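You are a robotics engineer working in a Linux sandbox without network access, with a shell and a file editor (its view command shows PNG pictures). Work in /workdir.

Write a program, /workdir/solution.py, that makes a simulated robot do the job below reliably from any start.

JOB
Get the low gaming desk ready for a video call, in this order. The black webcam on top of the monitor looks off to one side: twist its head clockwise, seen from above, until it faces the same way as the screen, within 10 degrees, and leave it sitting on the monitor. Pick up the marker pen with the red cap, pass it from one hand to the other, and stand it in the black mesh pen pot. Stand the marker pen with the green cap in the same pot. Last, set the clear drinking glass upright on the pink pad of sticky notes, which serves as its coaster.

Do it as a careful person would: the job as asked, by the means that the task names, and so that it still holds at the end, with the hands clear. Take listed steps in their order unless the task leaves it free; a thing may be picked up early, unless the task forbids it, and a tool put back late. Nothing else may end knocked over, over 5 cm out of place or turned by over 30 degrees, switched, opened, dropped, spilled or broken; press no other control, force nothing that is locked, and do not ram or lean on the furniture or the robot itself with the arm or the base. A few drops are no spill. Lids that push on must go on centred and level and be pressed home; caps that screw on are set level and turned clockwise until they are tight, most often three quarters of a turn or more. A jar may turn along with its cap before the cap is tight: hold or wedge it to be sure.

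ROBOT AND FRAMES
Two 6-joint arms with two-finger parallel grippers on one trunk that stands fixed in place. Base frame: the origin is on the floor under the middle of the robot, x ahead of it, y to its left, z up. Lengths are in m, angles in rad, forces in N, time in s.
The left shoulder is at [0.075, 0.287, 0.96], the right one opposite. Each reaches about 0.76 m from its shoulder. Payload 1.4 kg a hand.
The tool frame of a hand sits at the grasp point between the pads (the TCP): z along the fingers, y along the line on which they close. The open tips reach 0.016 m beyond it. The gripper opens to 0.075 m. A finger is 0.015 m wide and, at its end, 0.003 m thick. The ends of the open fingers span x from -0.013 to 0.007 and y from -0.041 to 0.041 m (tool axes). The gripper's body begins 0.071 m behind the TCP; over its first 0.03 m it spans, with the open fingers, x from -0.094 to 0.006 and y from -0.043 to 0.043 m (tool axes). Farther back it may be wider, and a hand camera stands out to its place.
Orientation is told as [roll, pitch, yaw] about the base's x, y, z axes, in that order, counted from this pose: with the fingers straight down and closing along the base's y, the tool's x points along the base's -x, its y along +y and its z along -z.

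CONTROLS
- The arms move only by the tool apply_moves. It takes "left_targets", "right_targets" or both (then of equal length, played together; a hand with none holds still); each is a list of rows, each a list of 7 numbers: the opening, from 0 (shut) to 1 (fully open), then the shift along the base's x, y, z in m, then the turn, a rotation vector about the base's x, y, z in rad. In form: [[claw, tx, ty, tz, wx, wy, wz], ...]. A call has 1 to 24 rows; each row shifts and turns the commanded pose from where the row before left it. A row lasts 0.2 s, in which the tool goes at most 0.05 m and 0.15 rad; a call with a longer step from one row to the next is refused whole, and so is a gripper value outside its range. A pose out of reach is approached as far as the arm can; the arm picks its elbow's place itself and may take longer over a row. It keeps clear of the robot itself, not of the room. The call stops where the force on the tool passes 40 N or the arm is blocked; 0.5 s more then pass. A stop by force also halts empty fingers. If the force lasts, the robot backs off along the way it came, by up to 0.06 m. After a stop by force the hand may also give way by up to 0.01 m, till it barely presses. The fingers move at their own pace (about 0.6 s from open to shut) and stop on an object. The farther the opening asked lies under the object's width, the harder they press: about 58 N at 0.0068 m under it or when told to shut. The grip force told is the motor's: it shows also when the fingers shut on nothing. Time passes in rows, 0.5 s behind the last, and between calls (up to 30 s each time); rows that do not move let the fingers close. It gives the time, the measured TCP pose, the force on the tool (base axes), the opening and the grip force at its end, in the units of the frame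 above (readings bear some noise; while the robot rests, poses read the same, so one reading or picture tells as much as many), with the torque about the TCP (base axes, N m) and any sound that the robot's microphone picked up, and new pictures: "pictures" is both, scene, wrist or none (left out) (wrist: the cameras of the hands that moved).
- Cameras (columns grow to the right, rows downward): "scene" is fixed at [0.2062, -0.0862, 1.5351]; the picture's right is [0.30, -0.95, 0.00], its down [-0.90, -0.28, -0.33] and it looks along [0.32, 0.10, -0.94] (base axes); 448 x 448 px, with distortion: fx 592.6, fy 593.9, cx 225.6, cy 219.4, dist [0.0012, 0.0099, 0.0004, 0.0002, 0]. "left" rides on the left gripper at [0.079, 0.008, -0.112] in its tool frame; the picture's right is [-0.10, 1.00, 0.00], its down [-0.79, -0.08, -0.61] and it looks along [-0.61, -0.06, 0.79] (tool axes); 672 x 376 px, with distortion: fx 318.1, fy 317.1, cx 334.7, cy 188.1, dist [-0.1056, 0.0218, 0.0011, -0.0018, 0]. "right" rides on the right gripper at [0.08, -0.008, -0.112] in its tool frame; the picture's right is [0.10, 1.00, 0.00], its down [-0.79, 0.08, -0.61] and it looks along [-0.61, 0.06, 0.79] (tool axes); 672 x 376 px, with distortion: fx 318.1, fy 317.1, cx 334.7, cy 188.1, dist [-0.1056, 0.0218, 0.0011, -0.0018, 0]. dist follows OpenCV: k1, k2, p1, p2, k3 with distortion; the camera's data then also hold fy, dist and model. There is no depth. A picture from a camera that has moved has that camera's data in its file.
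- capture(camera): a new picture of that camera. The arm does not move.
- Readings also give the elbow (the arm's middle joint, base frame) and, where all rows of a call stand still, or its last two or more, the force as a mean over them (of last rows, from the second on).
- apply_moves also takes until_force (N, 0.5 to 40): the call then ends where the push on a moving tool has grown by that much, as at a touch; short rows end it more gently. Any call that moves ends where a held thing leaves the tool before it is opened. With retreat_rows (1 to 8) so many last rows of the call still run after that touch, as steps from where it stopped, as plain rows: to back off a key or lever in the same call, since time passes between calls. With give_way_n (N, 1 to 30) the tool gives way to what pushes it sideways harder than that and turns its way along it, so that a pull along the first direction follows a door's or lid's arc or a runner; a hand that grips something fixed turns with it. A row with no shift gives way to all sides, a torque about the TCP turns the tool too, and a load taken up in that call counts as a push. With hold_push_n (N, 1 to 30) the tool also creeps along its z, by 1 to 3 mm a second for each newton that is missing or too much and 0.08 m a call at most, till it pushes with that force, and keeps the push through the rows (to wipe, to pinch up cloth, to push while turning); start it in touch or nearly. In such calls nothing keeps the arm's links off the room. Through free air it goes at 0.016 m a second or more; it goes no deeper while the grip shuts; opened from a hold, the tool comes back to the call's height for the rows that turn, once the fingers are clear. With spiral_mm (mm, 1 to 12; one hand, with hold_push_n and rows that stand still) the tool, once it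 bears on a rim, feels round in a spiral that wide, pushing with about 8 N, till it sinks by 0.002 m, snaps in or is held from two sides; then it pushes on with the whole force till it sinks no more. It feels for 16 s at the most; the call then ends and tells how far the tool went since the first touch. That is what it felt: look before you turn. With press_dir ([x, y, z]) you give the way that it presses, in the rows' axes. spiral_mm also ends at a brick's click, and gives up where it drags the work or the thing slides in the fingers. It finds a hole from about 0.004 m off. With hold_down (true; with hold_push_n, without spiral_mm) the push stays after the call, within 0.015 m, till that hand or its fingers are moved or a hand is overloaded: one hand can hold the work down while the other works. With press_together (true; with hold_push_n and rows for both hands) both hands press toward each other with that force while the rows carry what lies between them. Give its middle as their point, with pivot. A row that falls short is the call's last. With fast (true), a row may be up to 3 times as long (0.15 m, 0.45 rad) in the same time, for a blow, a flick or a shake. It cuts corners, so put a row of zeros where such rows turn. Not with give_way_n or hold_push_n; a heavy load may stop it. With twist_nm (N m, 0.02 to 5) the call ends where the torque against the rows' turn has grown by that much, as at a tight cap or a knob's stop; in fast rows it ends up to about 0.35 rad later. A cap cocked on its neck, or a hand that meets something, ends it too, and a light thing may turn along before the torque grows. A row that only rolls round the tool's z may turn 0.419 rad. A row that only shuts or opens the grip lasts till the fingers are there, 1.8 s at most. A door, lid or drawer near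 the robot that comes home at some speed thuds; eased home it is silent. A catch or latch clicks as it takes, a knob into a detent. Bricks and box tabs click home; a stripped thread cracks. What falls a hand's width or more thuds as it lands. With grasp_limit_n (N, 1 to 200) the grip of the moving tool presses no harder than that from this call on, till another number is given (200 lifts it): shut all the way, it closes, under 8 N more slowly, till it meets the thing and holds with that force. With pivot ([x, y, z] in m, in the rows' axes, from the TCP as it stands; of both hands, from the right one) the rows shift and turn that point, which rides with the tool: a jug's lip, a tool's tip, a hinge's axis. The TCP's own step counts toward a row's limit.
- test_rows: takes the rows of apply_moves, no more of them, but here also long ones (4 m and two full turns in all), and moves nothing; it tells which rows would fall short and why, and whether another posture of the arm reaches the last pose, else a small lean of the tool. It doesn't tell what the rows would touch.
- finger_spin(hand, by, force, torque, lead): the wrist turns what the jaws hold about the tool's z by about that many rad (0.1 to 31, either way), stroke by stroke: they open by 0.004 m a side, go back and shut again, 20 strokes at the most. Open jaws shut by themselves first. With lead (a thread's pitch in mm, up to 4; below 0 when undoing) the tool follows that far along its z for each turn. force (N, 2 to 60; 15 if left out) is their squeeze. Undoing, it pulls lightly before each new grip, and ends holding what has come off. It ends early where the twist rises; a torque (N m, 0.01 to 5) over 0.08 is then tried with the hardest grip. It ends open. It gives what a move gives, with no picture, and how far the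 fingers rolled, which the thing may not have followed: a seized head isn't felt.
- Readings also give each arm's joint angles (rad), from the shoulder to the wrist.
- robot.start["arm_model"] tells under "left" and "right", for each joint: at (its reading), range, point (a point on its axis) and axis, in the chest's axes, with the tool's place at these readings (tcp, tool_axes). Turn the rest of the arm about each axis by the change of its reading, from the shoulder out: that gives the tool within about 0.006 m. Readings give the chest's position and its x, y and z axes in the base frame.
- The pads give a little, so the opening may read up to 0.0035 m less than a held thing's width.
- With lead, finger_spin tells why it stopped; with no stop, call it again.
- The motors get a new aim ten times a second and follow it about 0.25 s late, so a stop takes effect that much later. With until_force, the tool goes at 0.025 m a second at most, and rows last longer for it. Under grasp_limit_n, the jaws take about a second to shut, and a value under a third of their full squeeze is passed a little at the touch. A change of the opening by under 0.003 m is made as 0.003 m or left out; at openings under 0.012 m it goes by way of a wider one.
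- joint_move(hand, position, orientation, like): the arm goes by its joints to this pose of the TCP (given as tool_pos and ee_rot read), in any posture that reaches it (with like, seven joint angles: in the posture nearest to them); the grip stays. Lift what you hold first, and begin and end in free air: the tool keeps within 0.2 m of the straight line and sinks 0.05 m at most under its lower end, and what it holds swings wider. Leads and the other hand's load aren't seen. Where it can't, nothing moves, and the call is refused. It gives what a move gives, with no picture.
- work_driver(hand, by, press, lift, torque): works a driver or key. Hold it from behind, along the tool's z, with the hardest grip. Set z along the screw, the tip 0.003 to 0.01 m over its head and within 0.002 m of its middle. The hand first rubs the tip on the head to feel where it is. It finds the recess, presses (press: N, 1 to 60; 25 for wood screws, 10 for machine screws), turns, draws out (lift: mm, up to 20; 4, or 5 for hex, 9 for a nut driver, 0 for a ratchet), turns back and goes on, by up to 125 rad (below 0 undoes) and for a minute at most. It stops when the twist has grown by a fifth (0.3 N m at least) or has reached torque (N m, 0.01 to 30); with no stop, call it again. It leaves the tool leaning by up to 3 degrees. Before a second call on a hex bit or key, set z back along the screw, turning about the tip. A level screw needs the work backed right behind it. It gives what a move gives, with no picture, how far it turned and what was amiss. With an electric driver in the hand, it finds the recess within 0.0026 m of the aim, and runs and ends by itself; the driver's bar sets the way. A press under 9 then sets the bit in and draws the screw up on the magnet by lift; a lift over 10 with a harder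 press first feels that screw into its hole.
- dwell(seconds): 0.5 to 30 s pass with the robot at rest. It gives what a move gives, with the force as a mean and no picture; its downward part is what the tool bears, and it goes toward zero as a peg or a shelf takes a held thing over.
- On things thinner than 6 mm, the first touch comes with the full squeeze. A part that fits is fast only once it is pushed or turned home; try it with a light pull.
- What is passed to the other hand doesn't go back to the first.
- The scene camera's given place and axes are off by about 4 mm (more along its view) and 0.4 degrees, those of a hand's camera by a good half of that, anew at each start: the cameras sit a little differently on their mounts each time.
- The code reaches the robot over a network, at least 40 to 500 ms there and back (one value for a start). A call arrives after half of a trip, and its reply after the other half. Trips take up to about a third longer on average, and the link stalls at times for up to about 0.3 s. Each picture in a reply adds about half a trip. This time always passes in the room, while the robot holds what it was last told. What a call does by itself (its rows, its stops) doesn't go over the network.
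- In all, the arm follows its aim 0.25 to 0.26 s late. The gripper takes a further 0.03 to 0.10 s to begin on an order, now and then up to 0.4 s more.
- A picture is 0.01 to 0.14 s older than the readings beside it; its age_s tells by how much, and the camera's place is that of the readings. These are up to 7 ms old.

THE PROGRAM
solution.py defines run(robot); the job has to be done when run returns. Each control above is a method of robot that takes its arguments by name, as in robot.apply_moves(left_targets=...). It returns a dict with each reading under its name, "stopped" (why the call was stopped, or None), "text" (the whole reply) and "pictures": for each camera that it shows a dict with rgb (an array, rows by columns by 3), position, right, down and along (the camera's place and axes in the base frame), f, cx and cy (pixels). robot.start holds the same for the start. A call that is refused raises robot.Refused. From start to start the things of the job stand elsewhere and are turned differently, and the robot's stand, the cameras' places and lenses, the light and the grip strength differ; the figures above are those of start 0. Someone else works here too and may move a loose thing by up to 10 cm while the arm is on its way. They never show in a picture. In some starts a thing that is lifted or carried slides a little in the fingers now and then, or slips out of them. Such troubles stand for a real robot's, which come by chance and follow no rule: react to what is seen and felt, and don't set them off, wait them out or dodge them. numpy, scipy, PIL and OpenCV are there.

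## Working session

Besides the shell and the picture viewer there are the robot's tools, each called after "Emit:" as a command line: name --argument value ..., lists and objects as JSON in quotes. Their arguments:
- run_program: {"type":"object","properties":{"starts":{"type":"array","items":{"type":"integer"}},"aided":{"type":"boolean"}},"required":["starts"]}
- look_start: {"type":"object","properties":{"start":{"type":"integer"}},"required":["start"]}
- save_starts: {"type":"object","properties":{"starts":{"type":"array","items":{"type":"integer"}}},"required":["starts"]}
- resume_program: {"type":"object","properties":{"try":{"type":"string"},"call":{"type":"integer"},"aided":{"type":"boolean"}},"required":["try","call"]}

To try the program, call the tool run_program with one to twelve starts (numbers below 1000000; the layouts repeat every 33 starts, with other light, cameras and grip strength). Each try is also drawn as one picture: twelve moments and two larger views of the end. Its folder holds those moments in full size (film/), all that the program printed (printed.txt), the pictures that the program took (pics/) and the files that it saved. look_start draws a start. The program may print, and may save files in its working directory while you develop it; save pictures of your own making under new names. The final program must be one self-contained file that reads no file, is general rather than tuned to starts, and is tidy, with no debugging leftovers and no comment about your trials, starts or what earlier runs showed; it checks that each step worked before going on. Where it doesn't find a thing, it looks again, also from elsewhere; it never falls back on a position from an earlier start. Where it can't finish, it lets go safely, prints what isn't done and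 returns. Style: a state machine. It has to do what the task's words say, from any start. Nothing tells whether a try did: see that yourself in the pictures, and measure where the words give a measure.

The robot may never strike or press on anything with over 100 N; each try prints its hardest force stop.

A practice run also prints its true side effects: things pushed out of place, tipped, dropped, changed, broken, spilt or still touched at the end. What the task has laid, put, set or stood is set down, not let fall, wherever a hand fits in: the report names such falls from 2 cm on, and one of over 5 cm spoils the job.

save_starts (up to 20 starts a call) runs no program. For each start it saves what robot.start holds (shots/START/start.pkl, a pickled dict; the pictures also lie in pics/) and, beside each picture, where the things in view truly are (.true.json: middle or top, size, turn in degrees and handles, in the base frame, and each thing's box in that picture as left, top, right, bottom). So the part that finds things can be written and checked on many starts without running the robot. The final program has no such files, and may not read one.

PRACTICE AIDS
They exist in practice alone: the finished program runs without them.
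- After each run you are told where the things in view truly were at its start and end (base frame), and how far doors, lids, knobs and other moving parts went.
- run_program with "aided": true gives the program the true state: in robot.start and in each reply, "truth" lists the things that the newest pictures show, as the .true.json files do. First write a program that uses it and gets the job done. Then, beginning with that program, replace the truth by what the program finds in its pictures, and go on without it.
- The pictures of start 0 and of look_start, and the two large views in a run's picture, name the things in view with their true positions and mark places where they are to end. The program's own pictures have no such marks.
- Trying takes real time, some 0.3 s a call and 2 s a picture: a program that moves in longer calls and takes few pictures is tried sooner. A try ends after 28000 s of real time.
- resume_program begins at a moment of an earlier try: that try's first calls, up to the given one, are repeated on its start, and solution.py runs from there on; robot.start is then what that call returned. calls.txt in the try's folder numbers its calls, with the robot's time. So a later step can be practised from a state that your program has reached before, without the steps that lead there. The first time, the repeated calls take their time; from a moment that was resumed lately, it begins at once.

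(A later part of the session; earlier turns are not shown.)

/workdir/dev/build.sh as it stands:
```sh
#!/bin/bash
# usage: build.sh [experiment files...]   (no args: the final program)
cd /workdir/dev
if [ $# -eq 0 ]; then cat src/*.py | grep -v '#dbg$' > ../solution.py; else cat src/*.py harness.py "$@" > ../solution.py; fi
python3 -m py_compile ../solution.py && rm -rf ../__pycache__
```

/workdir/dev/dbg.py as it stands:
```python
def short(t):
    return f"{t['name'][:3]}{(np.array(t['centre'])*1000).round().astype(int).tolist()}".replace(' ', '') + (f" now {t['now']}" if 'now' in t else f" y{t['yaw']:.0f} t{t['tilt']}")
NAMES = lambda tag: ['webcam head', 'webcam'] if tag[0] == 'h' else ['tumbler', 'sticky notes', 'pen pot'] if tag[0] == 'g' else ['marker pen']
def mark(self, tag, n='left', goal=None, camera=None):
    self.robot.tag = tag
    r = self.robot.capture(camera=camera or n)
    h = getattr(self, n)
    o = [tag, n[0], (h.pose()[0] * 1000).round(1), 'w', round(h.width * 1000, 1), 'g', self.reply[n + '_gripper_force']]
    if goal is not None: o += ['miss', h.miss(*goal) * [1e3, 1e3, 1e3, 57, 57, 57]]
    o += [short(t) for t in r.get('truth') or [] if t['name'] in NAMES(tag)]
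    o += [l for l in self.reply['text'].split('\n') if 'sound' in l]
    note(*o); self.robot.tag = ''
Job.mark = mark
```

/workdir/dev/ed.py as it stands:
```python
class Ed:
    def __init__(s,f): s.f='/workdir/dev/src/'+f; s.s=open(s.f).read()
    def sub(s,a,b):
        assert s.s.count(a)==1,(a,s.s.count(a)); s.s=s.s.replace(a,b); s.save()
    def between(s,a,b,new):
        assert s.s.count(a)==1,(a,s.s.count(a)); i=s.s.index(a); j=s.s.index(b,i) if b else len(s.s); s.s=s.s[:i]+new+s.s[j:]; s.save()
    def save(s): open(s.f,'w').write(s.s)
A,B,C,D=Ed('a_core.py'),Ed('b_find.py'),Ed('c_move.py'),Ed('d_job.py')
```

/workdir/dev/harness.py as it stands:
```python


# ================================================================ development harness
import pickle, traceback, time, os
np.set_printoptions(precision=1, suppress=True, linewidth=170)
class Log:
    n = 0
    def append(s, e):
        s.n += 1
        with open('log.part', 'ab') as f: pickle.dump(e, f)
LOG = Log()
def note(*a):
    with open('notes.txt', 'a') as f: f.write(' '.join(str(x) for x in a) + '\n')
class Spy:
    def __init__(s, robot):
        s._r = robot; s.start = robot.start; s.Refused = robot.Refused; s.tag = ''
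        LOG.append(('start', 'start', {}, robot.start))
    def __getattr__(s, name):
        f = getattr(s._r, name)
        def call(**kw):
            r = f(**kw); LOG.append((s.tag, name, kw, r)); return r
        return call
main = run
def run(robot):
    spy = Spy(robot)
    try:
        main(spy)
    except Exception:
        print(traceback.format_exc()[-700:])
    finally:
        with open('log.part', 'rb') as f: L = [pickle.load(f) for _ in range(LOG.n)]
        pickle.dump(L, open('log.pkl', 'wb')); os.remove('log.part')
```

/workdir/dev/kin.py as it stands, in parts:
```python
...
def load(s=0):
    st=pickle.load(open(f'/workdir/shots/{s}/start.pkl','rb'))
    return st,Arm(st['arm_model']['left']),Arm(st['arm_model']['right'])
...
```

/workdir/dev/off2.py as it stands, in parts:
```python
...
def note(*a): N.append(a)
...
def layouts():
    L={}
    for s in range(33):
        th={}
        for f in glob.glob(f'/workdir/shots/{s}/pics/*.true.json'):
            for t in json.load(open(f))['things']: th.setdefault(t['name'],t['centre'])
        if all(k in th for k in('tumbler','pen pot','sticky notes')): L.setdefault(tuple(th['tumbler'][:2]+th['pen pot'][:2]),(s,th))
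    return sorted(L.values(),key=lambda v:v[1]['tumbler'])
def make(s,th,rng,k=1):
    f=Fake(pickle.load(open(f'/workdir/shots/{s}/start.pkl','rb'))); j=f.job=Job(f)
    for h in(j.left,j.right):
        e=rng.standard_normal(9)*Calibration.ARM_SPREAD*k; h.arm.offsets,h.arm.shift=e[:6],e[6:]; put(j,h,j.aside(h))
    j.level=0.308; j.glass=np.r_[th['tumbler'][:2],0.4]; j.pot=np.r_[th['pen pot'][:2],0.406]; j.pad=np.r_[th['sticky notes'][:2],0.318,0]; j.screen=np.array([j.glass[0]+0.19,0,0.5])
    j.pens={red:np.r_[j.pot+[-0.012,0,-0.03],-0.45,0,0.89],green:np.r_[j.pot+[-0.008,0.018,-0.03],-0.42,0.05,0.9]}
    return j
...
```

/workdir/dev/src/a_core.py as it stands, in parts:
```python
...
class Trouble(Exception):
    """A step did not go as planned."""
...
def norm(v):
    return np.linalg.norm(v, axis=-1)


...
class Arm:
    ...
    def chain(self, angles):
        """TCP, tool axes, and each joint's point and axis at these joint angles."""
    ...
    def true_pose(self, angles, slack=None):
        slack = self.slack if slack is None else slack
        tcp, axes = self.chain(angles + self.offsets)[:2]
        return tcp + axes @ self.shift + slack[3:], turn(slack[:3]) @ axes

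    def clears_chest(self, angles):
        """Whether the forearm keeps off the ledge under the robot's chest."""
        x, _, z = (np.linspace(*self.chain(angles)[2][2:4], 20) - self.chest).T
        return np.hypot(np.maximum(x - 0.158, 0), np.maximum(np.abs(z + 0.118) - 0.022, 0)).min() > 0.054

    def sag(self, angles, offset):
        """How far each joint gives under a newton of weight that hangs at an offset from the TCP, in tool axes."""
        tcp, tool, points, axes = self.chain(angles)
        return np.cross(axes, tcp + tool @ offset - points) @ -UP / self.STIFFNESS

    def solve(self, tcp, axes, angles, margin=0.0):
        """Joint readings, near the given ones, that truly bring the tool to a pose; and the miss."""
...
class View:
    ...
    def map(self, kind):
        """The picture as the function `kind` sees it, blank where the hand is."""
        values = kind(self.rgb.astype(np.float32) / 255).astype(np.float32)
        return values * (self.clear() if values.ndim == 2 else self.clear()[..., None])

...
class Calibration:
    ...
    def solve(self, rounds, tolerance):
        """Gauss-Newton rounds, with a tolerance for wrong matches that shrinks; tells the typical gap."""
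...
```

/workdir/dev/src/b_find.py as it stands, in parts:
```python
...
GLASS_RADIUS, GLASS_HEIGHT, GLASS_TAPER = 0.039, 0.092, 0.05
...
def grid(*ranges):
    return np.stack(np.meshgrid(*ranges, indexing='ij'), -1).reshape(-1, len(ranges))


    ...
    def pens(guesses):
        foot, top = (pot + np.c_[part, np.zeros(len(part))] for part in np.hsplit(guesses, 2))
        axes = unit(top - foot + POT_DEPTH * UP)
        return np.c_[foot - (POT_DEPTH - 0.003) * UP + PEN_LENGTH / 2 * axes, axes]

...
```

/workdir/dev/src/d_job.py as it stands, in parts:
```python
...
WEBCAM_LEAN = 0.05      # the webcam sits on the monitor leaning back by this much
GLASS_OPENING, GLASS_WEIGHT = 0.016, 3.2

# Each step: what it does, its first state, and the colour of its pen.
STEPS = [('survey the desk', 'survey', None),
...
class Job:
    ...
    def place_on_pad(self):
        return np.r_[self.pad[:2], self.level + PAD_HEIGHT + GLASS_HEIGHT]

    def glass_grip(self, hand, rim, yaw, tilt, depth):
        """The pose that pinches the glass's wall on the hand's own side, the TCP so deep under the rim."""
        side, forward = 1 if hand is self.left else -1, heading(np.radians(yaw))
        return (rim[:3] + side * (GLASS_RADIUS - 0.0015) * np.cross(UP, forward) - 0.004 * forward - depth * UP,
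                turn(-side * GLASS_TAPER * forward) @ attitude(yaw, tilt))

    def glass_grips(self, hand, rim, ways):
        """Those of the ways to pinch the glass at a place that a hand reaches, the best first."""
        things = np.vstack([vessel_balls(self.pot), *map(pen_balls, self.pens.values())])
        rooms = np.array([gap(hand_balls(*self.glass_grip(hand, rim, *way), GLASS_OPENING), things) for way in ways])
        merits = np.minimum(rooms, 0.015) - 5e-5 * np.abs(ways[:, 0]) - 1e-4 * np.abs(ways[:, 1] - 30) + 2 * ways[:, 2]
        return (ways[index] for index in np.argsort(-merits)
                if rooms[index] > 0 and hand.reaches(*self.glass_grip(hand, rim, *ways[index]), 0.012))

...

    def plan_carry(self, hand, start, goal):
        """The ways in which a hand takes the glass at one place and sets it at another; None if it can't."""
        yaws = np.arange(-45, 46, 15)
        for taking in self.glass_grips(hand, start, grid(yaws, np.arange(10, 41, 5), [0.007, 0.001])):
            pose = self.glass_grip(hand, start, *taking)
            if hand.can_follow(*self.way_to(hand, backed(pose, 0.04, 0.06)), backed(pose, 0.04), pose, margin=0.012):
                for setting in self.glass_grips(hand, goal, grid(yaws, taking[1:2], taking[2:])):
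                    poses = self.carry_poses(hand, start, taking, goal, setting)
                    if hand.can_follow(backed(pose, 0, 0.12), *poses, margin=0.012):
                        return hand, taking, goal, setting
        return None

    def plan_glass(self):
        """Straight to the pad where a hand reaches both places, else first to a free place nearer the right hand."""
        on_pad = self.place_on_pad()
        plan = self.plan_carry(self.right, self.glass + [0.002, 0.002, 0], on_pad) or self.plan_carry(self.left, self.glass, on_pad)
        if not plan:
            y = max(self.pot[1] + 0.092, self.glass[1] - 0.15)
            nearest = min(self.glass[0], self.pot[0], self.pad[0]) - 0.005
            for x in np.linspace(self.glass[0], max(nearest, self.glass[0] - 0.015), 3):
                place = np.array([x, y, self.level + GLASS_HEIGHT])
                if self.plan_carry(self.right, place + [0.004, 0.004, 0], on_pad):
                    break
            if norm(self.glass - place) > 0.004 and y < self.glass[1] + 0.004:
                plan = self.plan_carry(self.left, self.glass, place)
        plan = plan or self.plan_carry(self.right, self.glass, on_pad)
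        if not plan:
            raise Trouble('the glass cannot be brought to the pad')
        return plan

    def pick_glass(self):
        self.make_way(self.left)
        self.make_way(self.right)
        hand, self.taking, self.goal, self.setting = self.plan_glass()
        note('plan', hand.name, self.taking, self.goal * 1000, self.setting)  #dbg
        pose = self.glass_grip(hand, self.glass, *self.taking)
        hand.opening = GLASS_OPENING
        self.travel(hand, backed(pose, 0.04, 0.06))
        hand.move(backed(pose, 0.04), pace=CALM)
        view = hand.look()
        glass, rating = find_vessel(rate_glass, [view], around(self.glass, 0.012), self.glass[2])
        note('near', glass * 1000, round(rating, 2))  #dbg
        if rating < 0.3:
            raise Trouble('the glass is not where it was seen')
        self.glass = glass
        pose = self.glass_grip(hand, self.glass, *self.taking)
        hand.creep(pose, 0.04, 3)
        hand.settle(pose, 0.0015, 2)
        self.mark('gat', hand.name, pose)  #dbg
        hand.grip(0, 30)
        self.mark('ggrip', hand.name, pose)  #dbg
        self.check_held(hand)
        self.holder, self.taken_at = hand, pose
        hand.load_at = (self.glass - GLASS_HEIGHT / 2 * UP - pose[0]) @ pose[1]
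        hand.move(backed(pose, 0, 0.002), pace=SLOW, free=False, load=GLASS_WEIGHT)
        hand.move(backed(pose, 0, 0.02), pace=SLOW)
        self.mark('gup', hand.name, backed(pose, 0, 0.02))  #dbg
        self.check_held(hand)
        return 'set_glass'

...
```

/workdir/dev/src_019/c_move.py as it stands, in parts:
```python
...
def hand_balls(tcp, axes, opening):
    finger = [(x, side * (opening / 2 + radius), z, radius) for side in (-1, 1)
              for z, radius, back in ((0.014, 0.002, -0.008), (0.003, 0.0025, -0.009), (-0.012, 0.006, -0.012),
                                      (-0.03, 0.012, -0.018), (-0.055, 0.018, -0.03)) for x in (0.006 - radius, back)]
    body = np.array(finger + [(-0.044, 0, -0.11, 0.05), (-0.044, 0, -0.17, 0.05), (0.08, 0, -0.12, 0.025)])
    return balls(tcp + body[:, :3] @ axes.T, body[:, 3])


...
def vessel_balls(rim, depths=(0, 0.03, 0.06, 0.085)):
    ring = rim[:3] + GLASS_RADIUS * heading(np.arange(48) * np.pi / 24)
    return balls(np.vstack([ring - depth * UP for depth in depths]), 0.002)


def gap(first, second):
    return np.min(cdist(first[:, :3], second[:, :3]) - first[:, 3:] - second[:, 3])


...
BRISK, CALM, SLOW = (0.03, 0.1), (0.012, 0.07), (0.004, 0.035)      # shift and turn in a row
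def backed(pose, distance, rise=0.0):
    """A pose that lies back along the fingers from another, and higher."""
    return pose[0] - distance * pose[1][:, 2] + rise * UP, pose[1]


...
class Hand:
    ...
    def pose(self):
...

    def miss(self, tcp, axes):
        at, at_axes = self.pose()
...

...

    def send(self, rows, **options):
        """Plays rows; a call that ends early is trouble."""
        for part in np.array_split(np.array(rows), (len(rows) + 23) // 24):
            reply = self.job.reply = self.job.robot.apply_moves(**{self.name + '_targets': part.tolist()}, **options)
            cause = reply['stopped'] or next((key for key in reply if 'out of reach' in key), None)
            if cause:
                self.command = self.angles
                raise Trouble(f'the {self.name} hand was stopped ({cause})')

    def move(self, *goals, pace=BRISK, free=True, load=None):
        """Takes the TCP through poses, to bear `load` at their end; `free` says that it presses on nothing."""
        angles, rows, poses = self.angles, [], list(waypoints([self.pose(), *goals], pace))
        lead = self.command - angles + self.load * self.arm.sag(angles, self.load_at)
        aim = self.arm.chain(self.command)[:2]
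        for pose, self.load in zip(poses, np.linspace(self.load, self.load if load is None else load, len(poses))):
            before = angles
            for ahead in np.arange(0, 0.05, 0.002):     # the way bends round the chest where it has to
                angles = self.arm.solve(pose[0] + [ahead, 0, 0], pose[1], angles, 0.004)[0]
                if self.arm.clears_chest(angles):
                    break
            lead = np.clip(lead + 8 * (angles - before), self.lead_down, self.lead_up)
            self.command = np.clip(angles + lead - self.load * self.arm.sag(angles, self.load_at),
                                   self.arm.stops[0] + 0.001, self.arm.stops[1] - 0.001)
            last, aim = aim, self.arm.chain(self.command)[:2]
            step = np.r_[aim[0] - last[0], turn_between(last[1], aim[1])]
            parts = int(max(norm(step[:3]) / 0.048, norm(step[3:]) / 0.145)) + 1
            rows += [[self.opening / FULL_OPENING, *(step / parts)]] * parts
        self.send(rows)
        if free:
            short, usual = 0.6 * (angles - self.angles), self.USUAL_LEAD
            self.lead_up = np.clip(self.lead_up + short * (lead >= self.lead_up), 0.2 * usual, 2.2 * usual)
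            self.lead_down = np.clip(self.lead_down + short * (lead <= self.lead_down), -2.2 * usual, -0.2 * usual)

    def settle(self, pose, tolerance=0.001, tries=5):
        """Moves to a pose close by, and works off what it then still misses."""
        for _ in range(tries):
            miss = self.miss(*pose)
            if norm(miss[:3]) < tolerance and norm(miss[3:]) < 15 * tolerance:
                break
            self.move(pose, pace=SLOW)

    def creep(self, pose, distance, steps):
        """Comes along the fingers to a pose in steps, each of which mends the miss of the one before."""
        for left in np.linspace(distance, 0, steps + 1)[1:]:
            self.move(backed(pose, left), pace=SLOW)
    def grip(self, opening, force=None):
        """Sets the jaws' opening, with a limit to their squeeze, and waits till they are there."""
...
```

```bash
cd /workdir/dev; cat > e4.py <<'E'
exec(open('ed.py').read())
A.between('    def clears_chest(self, angles):','    def sag(','''    def clears_chest(self, angles):
        """Whether the elbow and the forearm keep off the ledge under the robot's chest."""
        x, _, z = (np.linspace(*self.chain(angles)[2][2:4], 20) - self.chest).T
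        distances = np.hypot(np.maximum(x - 0.158, 0), np.maximum(np.abs(z + 0.118) - 0.022, 0))
        return distances[0] > 0.072 and distances.min() > 0.054

''')
C.between('    def send(self, rows','    def move(self','''    def send(self, rows, **options):
        """Plays rows; a call that ends early is trouble, and leaves the command where the hand has got to."""
        robot = self.job.robot
        for part in np.array_split(np.array(rows), (len(rows) + 23) // 24):
            reply = self.job.reply = robot.apply_moves(**{self.name + '_targets': part.tolist()}, **options)
            cause = reply['stopped'] or next((key for key in reply if 'out of reach' in key), None)
            if cause:
                self.command = self.angles
                if not reply['stopped']:
                    self.job.reply = robot.joint_move(hand=self.name, position=reply[self.name + '_tool_pos'],
                                                      orientation=reply[self.name + '_ee_rot'],
                                                      like=reply[self.name + '_joint angles'])
                raise Trouble(f'the {self.name} hand was stopped ({cause})')

    def round_chest(self, pose, angles):
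        """Joint readings for a pose, or for one a little ahead of it where the chest is in the way."""
        for ahead in np.r_[np.arange(0, 0.05, 0.002), 0]:
            bent = self.arm.solve(pose[0] + [ahead, 0, 0], pose[1], angles, 0.004)[0]
            if self.arm.clears_chest(bent):
                break
        return bent

''')
C.between("            before = angles\n","            lead = np.clip(lead + 8","            before, angles = angles, self.round_chest(pose, angles)\n")
C.sub('''        if free:
            short, usual''','''        if free:
            MISSES.append((round(1e3 * norm(self.arm.true_pose(angles)[0] - self.pose()[0]), 1).item(), round(1e3 * norm(goals[-1][0] - self.pose()[0]), 1).item(), LOG.n))  #dbg
            if norm(self.arm.true_pose(angles)[0] - self.pose()[0]) > 0.02:
                raise Trouble(f'the {self.name} hand is held back')
            short, usual''')
C.sub('''            self.move(pose, pace=SLOW)

''','''            self.move(pose, pace=SLOW)
        if norm(self.miss(*pose)[:3]) > 0.007:
            raise Trouble(f'the {self.name} hand does not get to its place')

''')
D.sub("""        rooms = np.array([gap(hand_balls(*self.glass_grip(hand, rim, *way), GLASS_OPENING), things) for way in ways])
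""","""        rooms = np.array([min(gap(hand_balls(*backed(self.glass_grip(hand, rim, *way), back), GLASS_OPENING), things)
                              for back in (0, 0.015, 0.03)) for way in ways])
""")
E
python3 e4.py; sed -i "s/^LOG = Log()/LOG = Log(); MISSES = []/; s/        note('peak',/        note('misses', sorted(MISSES)[-3:], sorted(MISSES, key=lambda m: m[1])[-3:])\n        note('peak',/" harness.py; sed -n '40,70p' off2.py; timeout 550 python3 off2.py 2>&1 | cut -c1-230
```

```text
        try:
            for _ in range(3):
                h,a,g,b=j.plan_glass(); o+=[h.name[0],a*[1,1,1e3],b[0],(g-j.glass)[:2]*1000]
                if norm(g[:2]-j.pad[:2])<0.01: break
                j.glass=g+np.r_[rng.standard_normal(2)*0.0015,0]
        except Trouble as e: o+=['FAIL']
        j=make(s,th,rng,0.7); j.hold=np.array([0.013,0,0.046,np.radians(-165)]); put(j,j.right,(np.array([max(j.glass[0]+0.02,0.345),-0.025,0.573]),attitude(90,60)))
        tp=j.right.pose(); o+=['side',round(1e3*body(j.right.arm,j.right.arm.solve(tp[0]+[-0.03,-0.09,0.03],attitude(52,32),j.right.arm.rest)[0]))]
        for c in(red,green):
            j.colour=c; keep=j.pens[green]
            if c is red: j.pens[green]=np.r_[j.glass+[0.012,0,0.009],0,-1,0]
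            try: j.plan_standing(); o+=[N[-1][1],N[-1][3]]
            except Trouble: o+=['FAIL']
        print(*o,round(time.time()-t))
4 [0.305, -0.01] r [ 0. 30.  7.] 0.0 [   0. -235.] side 47 [-15.  17.  12.  -6.] [53.6, 16.4, 15.1, 15.7, 10.8, 9.4] [-15.  11.  16. -21.] [31.7, 13.5, 6.9, 4.7, 4.4, 3.1] 2
8 [0.305, -0.01] r [ 0. 30.  7.] 0.0 [   0. -235.] side 45 [-15.  17.  12.  -6.] [53.6, 16.4, 15.1, 15.7, 10.8, 9.4] [-15.  11.  16. -21.] [31.7, 13.5, 6.9, 4.7, 4.4, 3.1] 2
1 [0.305, 0.04] r [ 0. 15.  7.] 0.0 [   0. -235.] side 46 [ 0. 17. 12. -6.] [53.6, 16.4, 15.1, 15.7, 10.8, 9.4] [  0.  17.  16. -21.] [29.6, 10.6, 5.8, 3.7, 2.8, 2.5] 2
12 [0.305, 0.04] r [ 0. 15.  7.] 0.0 [   0. -235.] side 43 [-15.  17.  12.  -6.] [53.6, 16.4, 15.1, 15.7, 10.8, 9.4] [-15.  11.  16. -21.] [31.7, 13.5, 6.9, 4.7, 4.4, 3.1] 2
7 [0.305, 0.09] l [ 0. 30.  7.] 0.0 [  0. -41.] r [45. 20.  7.] 0.0 [   0.9 -194.3] side 47 [ 0. 17. 20. -9.] [54.6, 20.6, 18.3, 17.7, 13.0, 8.6] [-15.  11.  16. -21.] [31.7, 13.5, 6.9, 4.7, 4.4, 3.1] 14
9 [0.305, 0.09] l [ 0. 30.  7.] 0.0 [  0. -48.] r [45. 20.  7.] 0.0 [  -2.7 -190. ] side 42 [-15.  17.  16.  -9.] [54.0, 18.1, 16.3, 16.7, 12.9, 9.2] [-15.  11.  16. -21.] [31.7, 13.5, 6.9, 4.7, 4.4, 3.1] 13
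0 [0.355, 0.04] r [ 0. 25.  7.] 0.0 [  -6. -235.] side 75 [-15.  17.  12.  -6.] [53.6, 16.4, 15.1, 15.7, 10.8, 9.4] [-15.  11.  16. -21.] [31.7, 13.5, 6.9, 4.7, 4.4, 3.1] 2
3 [0.355, 0.04] r [ 0. 25.  7.] 0.0 [  -6. -227.] side 72 [-15.  17.  12.  -6.] [53.6, 16.4, 15.1, 15.7, 10.8, 9.4] [-15.  11.  16. -21.] [31.7, 13.5, 6.9, 4.7, 4.4, 3.1] 2
11 [0.355, 0.04] r [ 0. 30.  7.] 0.0 [   0. -235.] side 71 [-15.  17.  12.  -6.] [53.6, 16.4, 15.1, 15.7, 10.8, 9.4] [-15.  11.  16. -21.] [31.7, 13.5, 6.9, 4.7, 4.4, 3.1] 2
5 [0.355, 0.09] l [ 0. 30.  7.] 0.0 [  0. -33.] r [45. 30.  7.] 0.0 [  -0.1 -200.8] side 71 [ 0. 17. 12. -6.] [53.6, 16.4, 15.1, 15.7, 10.8, 9.4] [  0.  17.  16. -21.] [29.6, 10.6, 5.8, 3.7, 2.8, 2.5] 16
10 [0.355, 0.09] r [45. 35.  1.] 0.0 [   0. -235.] side 69 [-15.  17.  12.  -6.] [53.6, 16.4, 15.1, 15.7, 10.8, 9.4] [-15.  11.  16. -21.] [31.7, 13.5, 6.9, 4.7, 4.4, 3.1] 3
2 [0.405, 0.09] l [ 0. 30.  7.] 0.0 [ -7.5 -35. ] r [30. 35.  1.] 0.0 [   7.7 -200.1] side 116 [-15.  17.  12.  -6.] [53.6, 16.4, 15.1, 15.7, 10.8, 9.4] [-15.  11.  16. -21.] [31.7, 13.5, 6.9, 4.7, 4.4, 3.1] 18
2 [0.405, 0.09] l [ 0. 30.  7.] 0.0 [  0. -35.] r [30. 30.  1.] 0.0 [  -0.1 -202. ] side 116 [-15.  17.  12.  -6.] [53.6, 16.4, 15.1, 15.7, 10.8, 9.4] [-15.  11.  16. -21.] [31.7, 13.5, 6.9, 4.7, 4.4, 3.1] 17
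2 [0.405, 0.09] l [ 0. 30.  7.] 0.0 [ -7.5 -35. ] FAIL side 115 [-15.  17.  12.  -6.] [53.6, 16.4, 15.1, 15.7, 10.8, 9.4] [-15.  11.  16. -21.] [31.7, 13.5, 6.9, 4.7, 4.4, 3.1] 30
2 [0.405, 0.09] l [ 0. 30.  7.] 0.0 [ -7.5 -35. ] r [30. 30.  1.] 0.0 [   7.1 -198.1] side 115 [-15.  17.  12.  -6.] [53.6, 16.4, 15.1, 15.7, 10.8, 9.4] [-15.  11.  16. -21.] [31.7, 13.5, 6.9, 4.7, 4.4, 3.1] 17
6 [0.405, 0.09] l [ 0. 30.  7.] 0.0 [  0. -31.] r [30. 35.  1.] 0.0 [  -1.  -205.3] side 112 [ 0. 17. 12. -6.] [53.6, 16.4, 15.1, 15.7, 10.8, 9.4] [  0.  17.  16. -21.] [29.6, 10.6, 5.8, 3.7, 2.8, 2.5] 17
6 [0.405, 0.09] l [ 0. 30.  7.] 0.0 [  0. -31.] l [ 0. 30.  7.] 0.0 [-7.5  2.1] r [30. 35.  1.] 0.0 [   4.2 -201.9] side 114 [ 0. 17. 12. -6.] [53.6, 16.4, 15.1, 15.7, 10.8, 9.4] [  0.  17.  16. -21.] [29.6, 10.6, 5.8, 3.7, 2.8, 2
6 [0.405, 0.09] l [ 0. 30.  7.] 0.0 [  0. -31.] r [30. 35.  1.] 0.0 [  -0.3 -203.1] side 115 [ 0. 17. 12. -6.] [53.6, 16.4, 15.1, 15.7, 10.8, 9.4] [  0.  17.  16. -21.] [29.6, 10.6, 5.8, 3.7, 2.8, 2.5] 16
6 [0.405, 0.09] l [ 0. 30.  7.] 0.0 [-15. -31.] r [45. 40.  1.] 0.0 [  13.7 -199.9] side 114 [ 0. 17. 12. -6.] [53.6, 16.4, 15.1, 15.7, 10.8, 9.4] [  0.  17.  16. -21.] [29.6, 10.6, 5.8, 3.7, 2.8, 2.5] 32
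```

```bash
cd /workdir/dev; cat > t16.py <<'E'
import pickle,glob,numpy as np
for d in ['015_start3','016_start3','017_start3','018_start3','017_start11','020_start30']:
    L=pickle.load(open(f'/workdir/runs/{d}/log.pkl','rb')); g=None
    for i,e in enumerate(L):
        r=e[3]
        if e[0]=='ggrip': g=L[i-1][3]
        if e[1]=='apply_moves' and r['stopped'] and g:
            print(d,i,r['stopped'][:60],'dt',round(r['clock']-g['clock'],1),'shift',((np.array(r['right_tool_pos'])-g['right_tool_pos'])*1e3).round(),'w',r['right_width'],[l for l in r['text'].split('\n') if 'sound' in l])
E
python3 t16.py
```

```text
015_start3 212 stopped in row 22 (right hand): the held thing left the tool dt 8.5 shift [   5. -104.  163.] w 0.0 []
017_start3 211 stopped in row 8 (right hand): the held thing left the tool; dt 6.0 shift [10. 12. 99.] w 0.0 []
017_start11 213 stopped in row 5 (right hand): the held thing left the tool; dt 6.5 shift [ 9. 10. 67.] w 0.0 []
020_start30 212 stopped in row 5 (right hand): the held thing left the tool; dt 6.2 shift [ 6. 10. 69.] w 0.0 []
```

```bash
cd /workdir/dev; cat > off3.py <<'E'
src=open('off2.py').read().split("if __name__")[0]; exec(src)
s=int(sys.argv[1]); rng=np.random.default_rng(s); th=dict(layouts())[s]
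print(th['tumbler'],th['pen pot'],th['sticky notes'])
for rep in range(10):
    N=[]; j=make(s,th,rng,1.0); o=[]
    for dx in (0,-0.0075,-0.015,-0.0225):
        g=np.array([j.glass[0]+dx,j.pot[1]+0.092,0.4])
        w=next(j.glass_grips(j.right,g,grid(np.arange(-45,46,15),np.arange(10,56,5),[0.007,0.001,-0.003])),None)
        o.append(None if w is None else (w*[1,1,1e3]).astype(int).tolist())
    print(np.degrees(j.right.arm.offsets[:3]),j.right.arm.shift*1e3,*o,flush=True)
E
timeout 500 python3 off3.py 2 > /tmp/o2 & timeout 500 python3 off3.py 6 > /tmp/o6; wait; cat /tmp/o2 /tmp/o6; grep -h "^plan\|^seek glass" ../runs/015_start2/notes.txt ../runs/017_start6/notes.txt
```

```text
[0.405, 0.09, 0.354] [0.395, -0.037, 0.357] [0.405, -0.145, 0.313]
[-0.3  0.6 -0.2] [-0.3  1.6 -1.8] [30, 35, 1] [45, 35, -3] [45, 35, 1] [45, 30, 1]
[-1.  -1.  -1.1] [2.2 0.6 0.9] [30, 35, -3] [45, 35, -3] [45, 40, 1] [45, 35, 1]
[ 0.6 -0.1  0.9] [-4.3  0.5  3.6] [45, 35, -3] [45, 35, 1] [45, 30, 1] [45, 35, 7]
[-0.1  0.4 -0.7] [ 0.2  4.5 -0. ] [45, 40, -3] [45, 40, 1] [45, 35, 1] [45, 30, 1]
[-0.4  0.5 -0.1] [ 0.6  3.4 -2.5] [30, 35, 1] [45, 35, -3] [45, 35, 1] [45, 35, 1]
[-0.5 -0.9 -0.2] [ 7.4  1.  -1.4] [30, 35, -3] [45, 40, -3] [45, 35, -3] [45, 35, 1]
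[1.  0.5 0. ] [ 2.2  2.4 -2. ] [30, 35, 1] [45, 35, -3] [45, 35, 1] [45, 35, 1]
[-0.3  1.2 -0. ] [ 0.6 -1.2  1.1] [30, 35, 7] [45, 35, 1] [45, 35, 7] [45, 35, 7]
[-0.3  0.  -0.2] [-0.3 -4.1 -2.4] [30, 35, -3] [45, 35, -3] [45, 35, -3] [45, 35, 1]
[ 0.2  0.2 -0.6] [ 0.4 -3.8  3.4] [45, 40, 1] [45, 35, 1] [45, 35, 7] [45, 30, 7]
[0.405, 0.09, 0.354] [0.388, -0.033, 0.357] [0.405, -0.145, 0.313]
[ 0.3  0.1 -0.8] [3.8 3.9 5.4] [30, 35, 7] [30, 30, 7] [45, 35, 7] [45, 35, 7]
[-0.5  0.7  0.3] [-0.5  3.3 -1.6] [30, 35, 1] [45, 35, -3] [45, 35, 1] [45, 35, 1]
[ 1.  -0.1  0.5] [ 3.1 -0.7 -0. ] [30, 35, 1] [45, 35, -3] [45, 35, 1] [45, 35, 1]
[ 0.9 -0.7  0.5] [-1.6 -3.2 -0.2] [30, 35, -3] [30, 35, 1] [45, 35, -3] [45, 35, 1]
[-0.2  0.7 -0.5] [ 2.5 -2.8  0.6] [30, 35, 1] [30, 35, 7] [45, 35, 1] [45, 35, 7]
[0.3 0.3 0.2] [-5.2 -1.5 -3.8] [30, 35, -3] [30, 35, -3] [45, 35, -3] [45, 30, -3]
[-0.7  0.1 -0.5] [ 2.5  3.7 -4.8] [30, 40, -3] [30, 35, -3] [45, 40, -3] [45, 35, -3]
[-0.5  1.   0.1] [0.5 0.7 0.4] [30, 35, 1] [30, 35, 7] [30, 30, 7] [45, 35, 7]
[-0.4  0.5  0.5] [-0.   1.3 -6.5] [15, 35, -3] [30, 35, -3] [30, 30, -3] [45, 35, -3]
[0.2 0.1 0.5] [ 0.3 -2.1  0.7] [30, 35, 1] [45, 35, -3] [45, 35, 1] [45, 30, 1]
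seek glass [392.8  92.7 400.5] [] 0.63
plan left [ 0. 30.  0.] [379.   59.5 400.5] [ 0. 30.  0.]
seek glass [377.4  62.6 400.5] [] 0.6
plan right [ 0. 30.  0.] [ 395.1 -140.6  410.5] [ 0. 30.  0.]
seek glass [ 391.  -144.4  410.5] [] 0.64
seek glass [388.6  82.9 400.1] [] 0.6
plan left [ 0. 30.  0.] [388.6  53.  400.1] [ 0. 30.  0.]
seek glass [389.3  53.3 400.1] [] 0.56
plan right [15. 30.  0.] [ 383.  -152.1  410.1] [ 0. 30.  0.]
seek glass [ 385.9 -152.2  410.1] [] 0.6
```

```bash
cd /workdir/dev; grep -h "^ggrip" ../runs/01[68]_start3/notes.txt | cut -c1-60; cat > e5.py <<'E'
exec(open('ed.py').read())
D.sub("if rooms[index] > 0 and","if rooms[index] > 0.002 and")
D.sub("- 1e-4 * np.abs(ways[:, 1] - 30) + 2 * ways[:, 2]","- 1e-4 * np.abs(ways[:, 1] - 30) + 1.5 * ways[:, 2]")
D.sub("def plan_carry(self, hand, start, goal):","def plan_carry(self, hand, start, goal, depths=PINCH_DEPTHS[:1]):")
D.sub("grid(yaws, np.arange(10, 41, 5), [0.007, 0.001])","grid(yaws, np.arange(10, 41, 5), depths)")
D.sub("GLASS_OPENING, GLASS_WEIGHT = 0.016, 3.2\n","GLASS_OPENING, GLASS_WEIGHT = 0.016, 3.2\nPINCH_DEPTHS = (0.007, 0.002, -0.003)       # of the TCP under the glass's rim; the lesser ones gain reach\n")
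D.between("    def plan_glass(self):","    def pick_glass(self):",'''    def halfway_place(self):
        """A free place for the glass on the way to the pad, as little nearer the desk's edge as the right hand needs."""
        y = max(self.pot[1] + 0.092, self.glass[1] - 0.15)
        nearest = max(min(self.glass[0], self.pot[0], self.pad[0]) - 0.005, self.glass[0] - 0.015)
        for x in np.linspace(self.glass[0], nearest, 3):
            place = np.array([x, y, self.level + GLASS_HEIGHT])
            if self.plan_carry(self.right, place + [0.004, 0.004, 0], self.place_on_pad(), PINCH_DEPTHS[:2]):
                break
        return place

    def plan_glass(self):
        """Straight to the pad where a hand reaches both places well, else first to a place nearer the right hand."""
        on_pad = self.place_on_pad()
        plan = self.plan_carry(self.right, self.glass + [0.002, 0.002, 0], on_pad) or self.plan_carry(self.left, self.glass, on_pad)
        if not plan and self.glass[1] > self.pot[1] + 0.105:
            plan = self.plan_carry(self.left, self.glass, self.halfway_place())
        plan = plan or self.plan_carry(self.right, self.glass + [0.002, 0.002, 0], on_pad, PINCH_DEPTHS) \\
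            or self.plan_carry(self.right, self.glass, on_pad, PINCH_DEPTHS)
        if not plan:
            raise Trouble('the glass cannot be brought to the pad')
        return plan

''')
D.sub("hand.grip(0, 30)\n        self.mark('ggrip'","hand.grip(0, 40)\n        self.mark('ggrip'")
D.sub("note('plan', hand.name, self.taking, self.goal * 1000, self.setting)","note('plan', hand.name, self.taking * [1, 1, 1e3], self.goal * 1000, self.setting[0])")
E
python3 e5.py; cat > off3.py <<'E'
src=open('off2.py').read().split("if __name__")[0]; exec(src)
LL=dict(layouts())
for s in map(int,sys.argv[1:]):
  rng=np.random.default_rng(s); th=LL[s]
  for rep in range(5 if s in(2,6) else 2):
    N=[]; j=make(s,th,rng,1.0); o=[s]; t=time.time()
    try:
        for _ in range(3):
            h,a,g,b=j.plan_glass(); things=np.vstack([vessel_balls(j.pot), *map(pen_balls, j.pens.values())])
            o+=[h.name[0],a*[1,1,1e3],round(1e3*gap(hand_balls(*j.glass_grip(h,j.glass,*a),GLASS_OPENING),things)),(g-j.glass)[:2]*1000]
            if norm(g[:2]-j.pad[:2])<0.01: break
            j.glass=g+np.r_[rng.standard_normal(2)*0.002,0]
    except Trouble as e: o+=['FAIL']
    print(*o,round(time.time()-t),flush=True)
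E
timeout 560 python3 off3.py 2 7 5 1 > /tmp/o2 & timeout 560 python3 off3.py 6 9 10 12 > /tmp/o6; wait; cat /tmp/o2 /tmp/o6
```

```text
2 l [ 0. 30.  7.] 91 [ -7.5 -35. ] r [45. 35. -3.] 10 [   7.2 -198.2] 14
2 l [ 0. 30.  7.] 91 [  0. -35.] r [45. 35. -3.] 13 [   2.3 -199.2] 13
2 l [ 0. 30.  7.] 91 [  0. -35.] r [45. 35. -3.] 14 [   0.6 -198.5] 14
2 l [ 0. 30.  7.] 91 [  0. -35.] r [30. 30.  2.] 5 [  -0.7 -200.8] 14
2 l [ 0. 30.  7.] 91 [ -7.5 -35. ] r [45. 35. -3.] 9 [   8.9 -198.4] 15
7 l [ 0. 30.  7.] 96 [  0. -41.] r [45. 25.  7.] 12 [   3.8 -191.4] 6
7 l [ 0. 30.  7.] 96 [  0. -41.] r [45. 20.  7.] 18 [   1.2 -193.8] 5
5 l [ 0. 30.  7.] 89 [  0. -33.] r [45. 30.  7.] 11 [   1.3 -201. ] 6
5 l [ 0. 30.  7.] 89 [  0. -33.] r [45. 35.  7.] 9 [  -0.4 -199.8] 7
1 r [ 0. 15.  7.] 18 [   0. -235.] 0
1 r [15. 25.  7.] 20 [   0. -235.] 0
6 l [ 0. 30.  7.] 87 [  0. -31.] r [30. 35.  2.] 7 [   0.1 -206.8] 14
6 l [ 0. 30.  7.] 87 [-15. -31.] r [45. 35. -3.] 12 [  13.8 -204.1] 15
6 l [ 0. 30.  7.] 87 [  0. -31.] r [30. 35.  2.] 6 [   0.9 -204.6] 13
6 l [ 0. 30.  7.] 87 [-15. -31.] r [45. 40. -3.] 11 [  15.8 -206.5] 15
6 l [ 0. 30.  7.] 87 [ -7.5 -31. ] r [30. 35.  2.] 3 [   8.1 -204.9] 14
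9 l [ 0. 30.  7.] 104 [  0. -48.] r [45. 20.  7.] 13 [   1.  -190.1] 5
9 l [ 0. 30.  7.] 104 [  0. -48.] r [45. 15.  7.] 14 [  -0.2 -186.3] 5
10 l [ 0. 30.  7.] 104 [  0. -48.] r [45. 30.  7.] 7 [   0.4 -187.9] 6
10 l [ 0. 30.  7.] 104 [  0. -48.] r [45. 25.  7.] 10 [  -1.2 -186.5] 6
12 r [ 0. 20.  7.] 31 [   0. -235.] 0
12 r [30. 25.  7.] 35 [   0. -235.] 0
```

```bash
cd /workdir/dev; cat > e6.py <<'E'
exec(open('ed.py').read())
D.sub("+ 1.5 * ways[:, 2]","+ 2 * ways[:, 2]")
D.sub("yaws = np.arange(-45, 46, 15)","yaws = np.arange(-45, 46, 7.5)")
E
python3 e6.py; ./build.sh dbg.py; python3 - <<'E'
import pickle
for d in ['016_start3','018_start3','015_start3']:
    L=pickle.load(open(f'/workdir/runs/{d}/log.pkl','rb')); print(d,max(e[3].get('right_gripper_force',0) for e in L))
E
```

```text
016_start3 32.4
018_start3 53.4
015_start3 32.2
```

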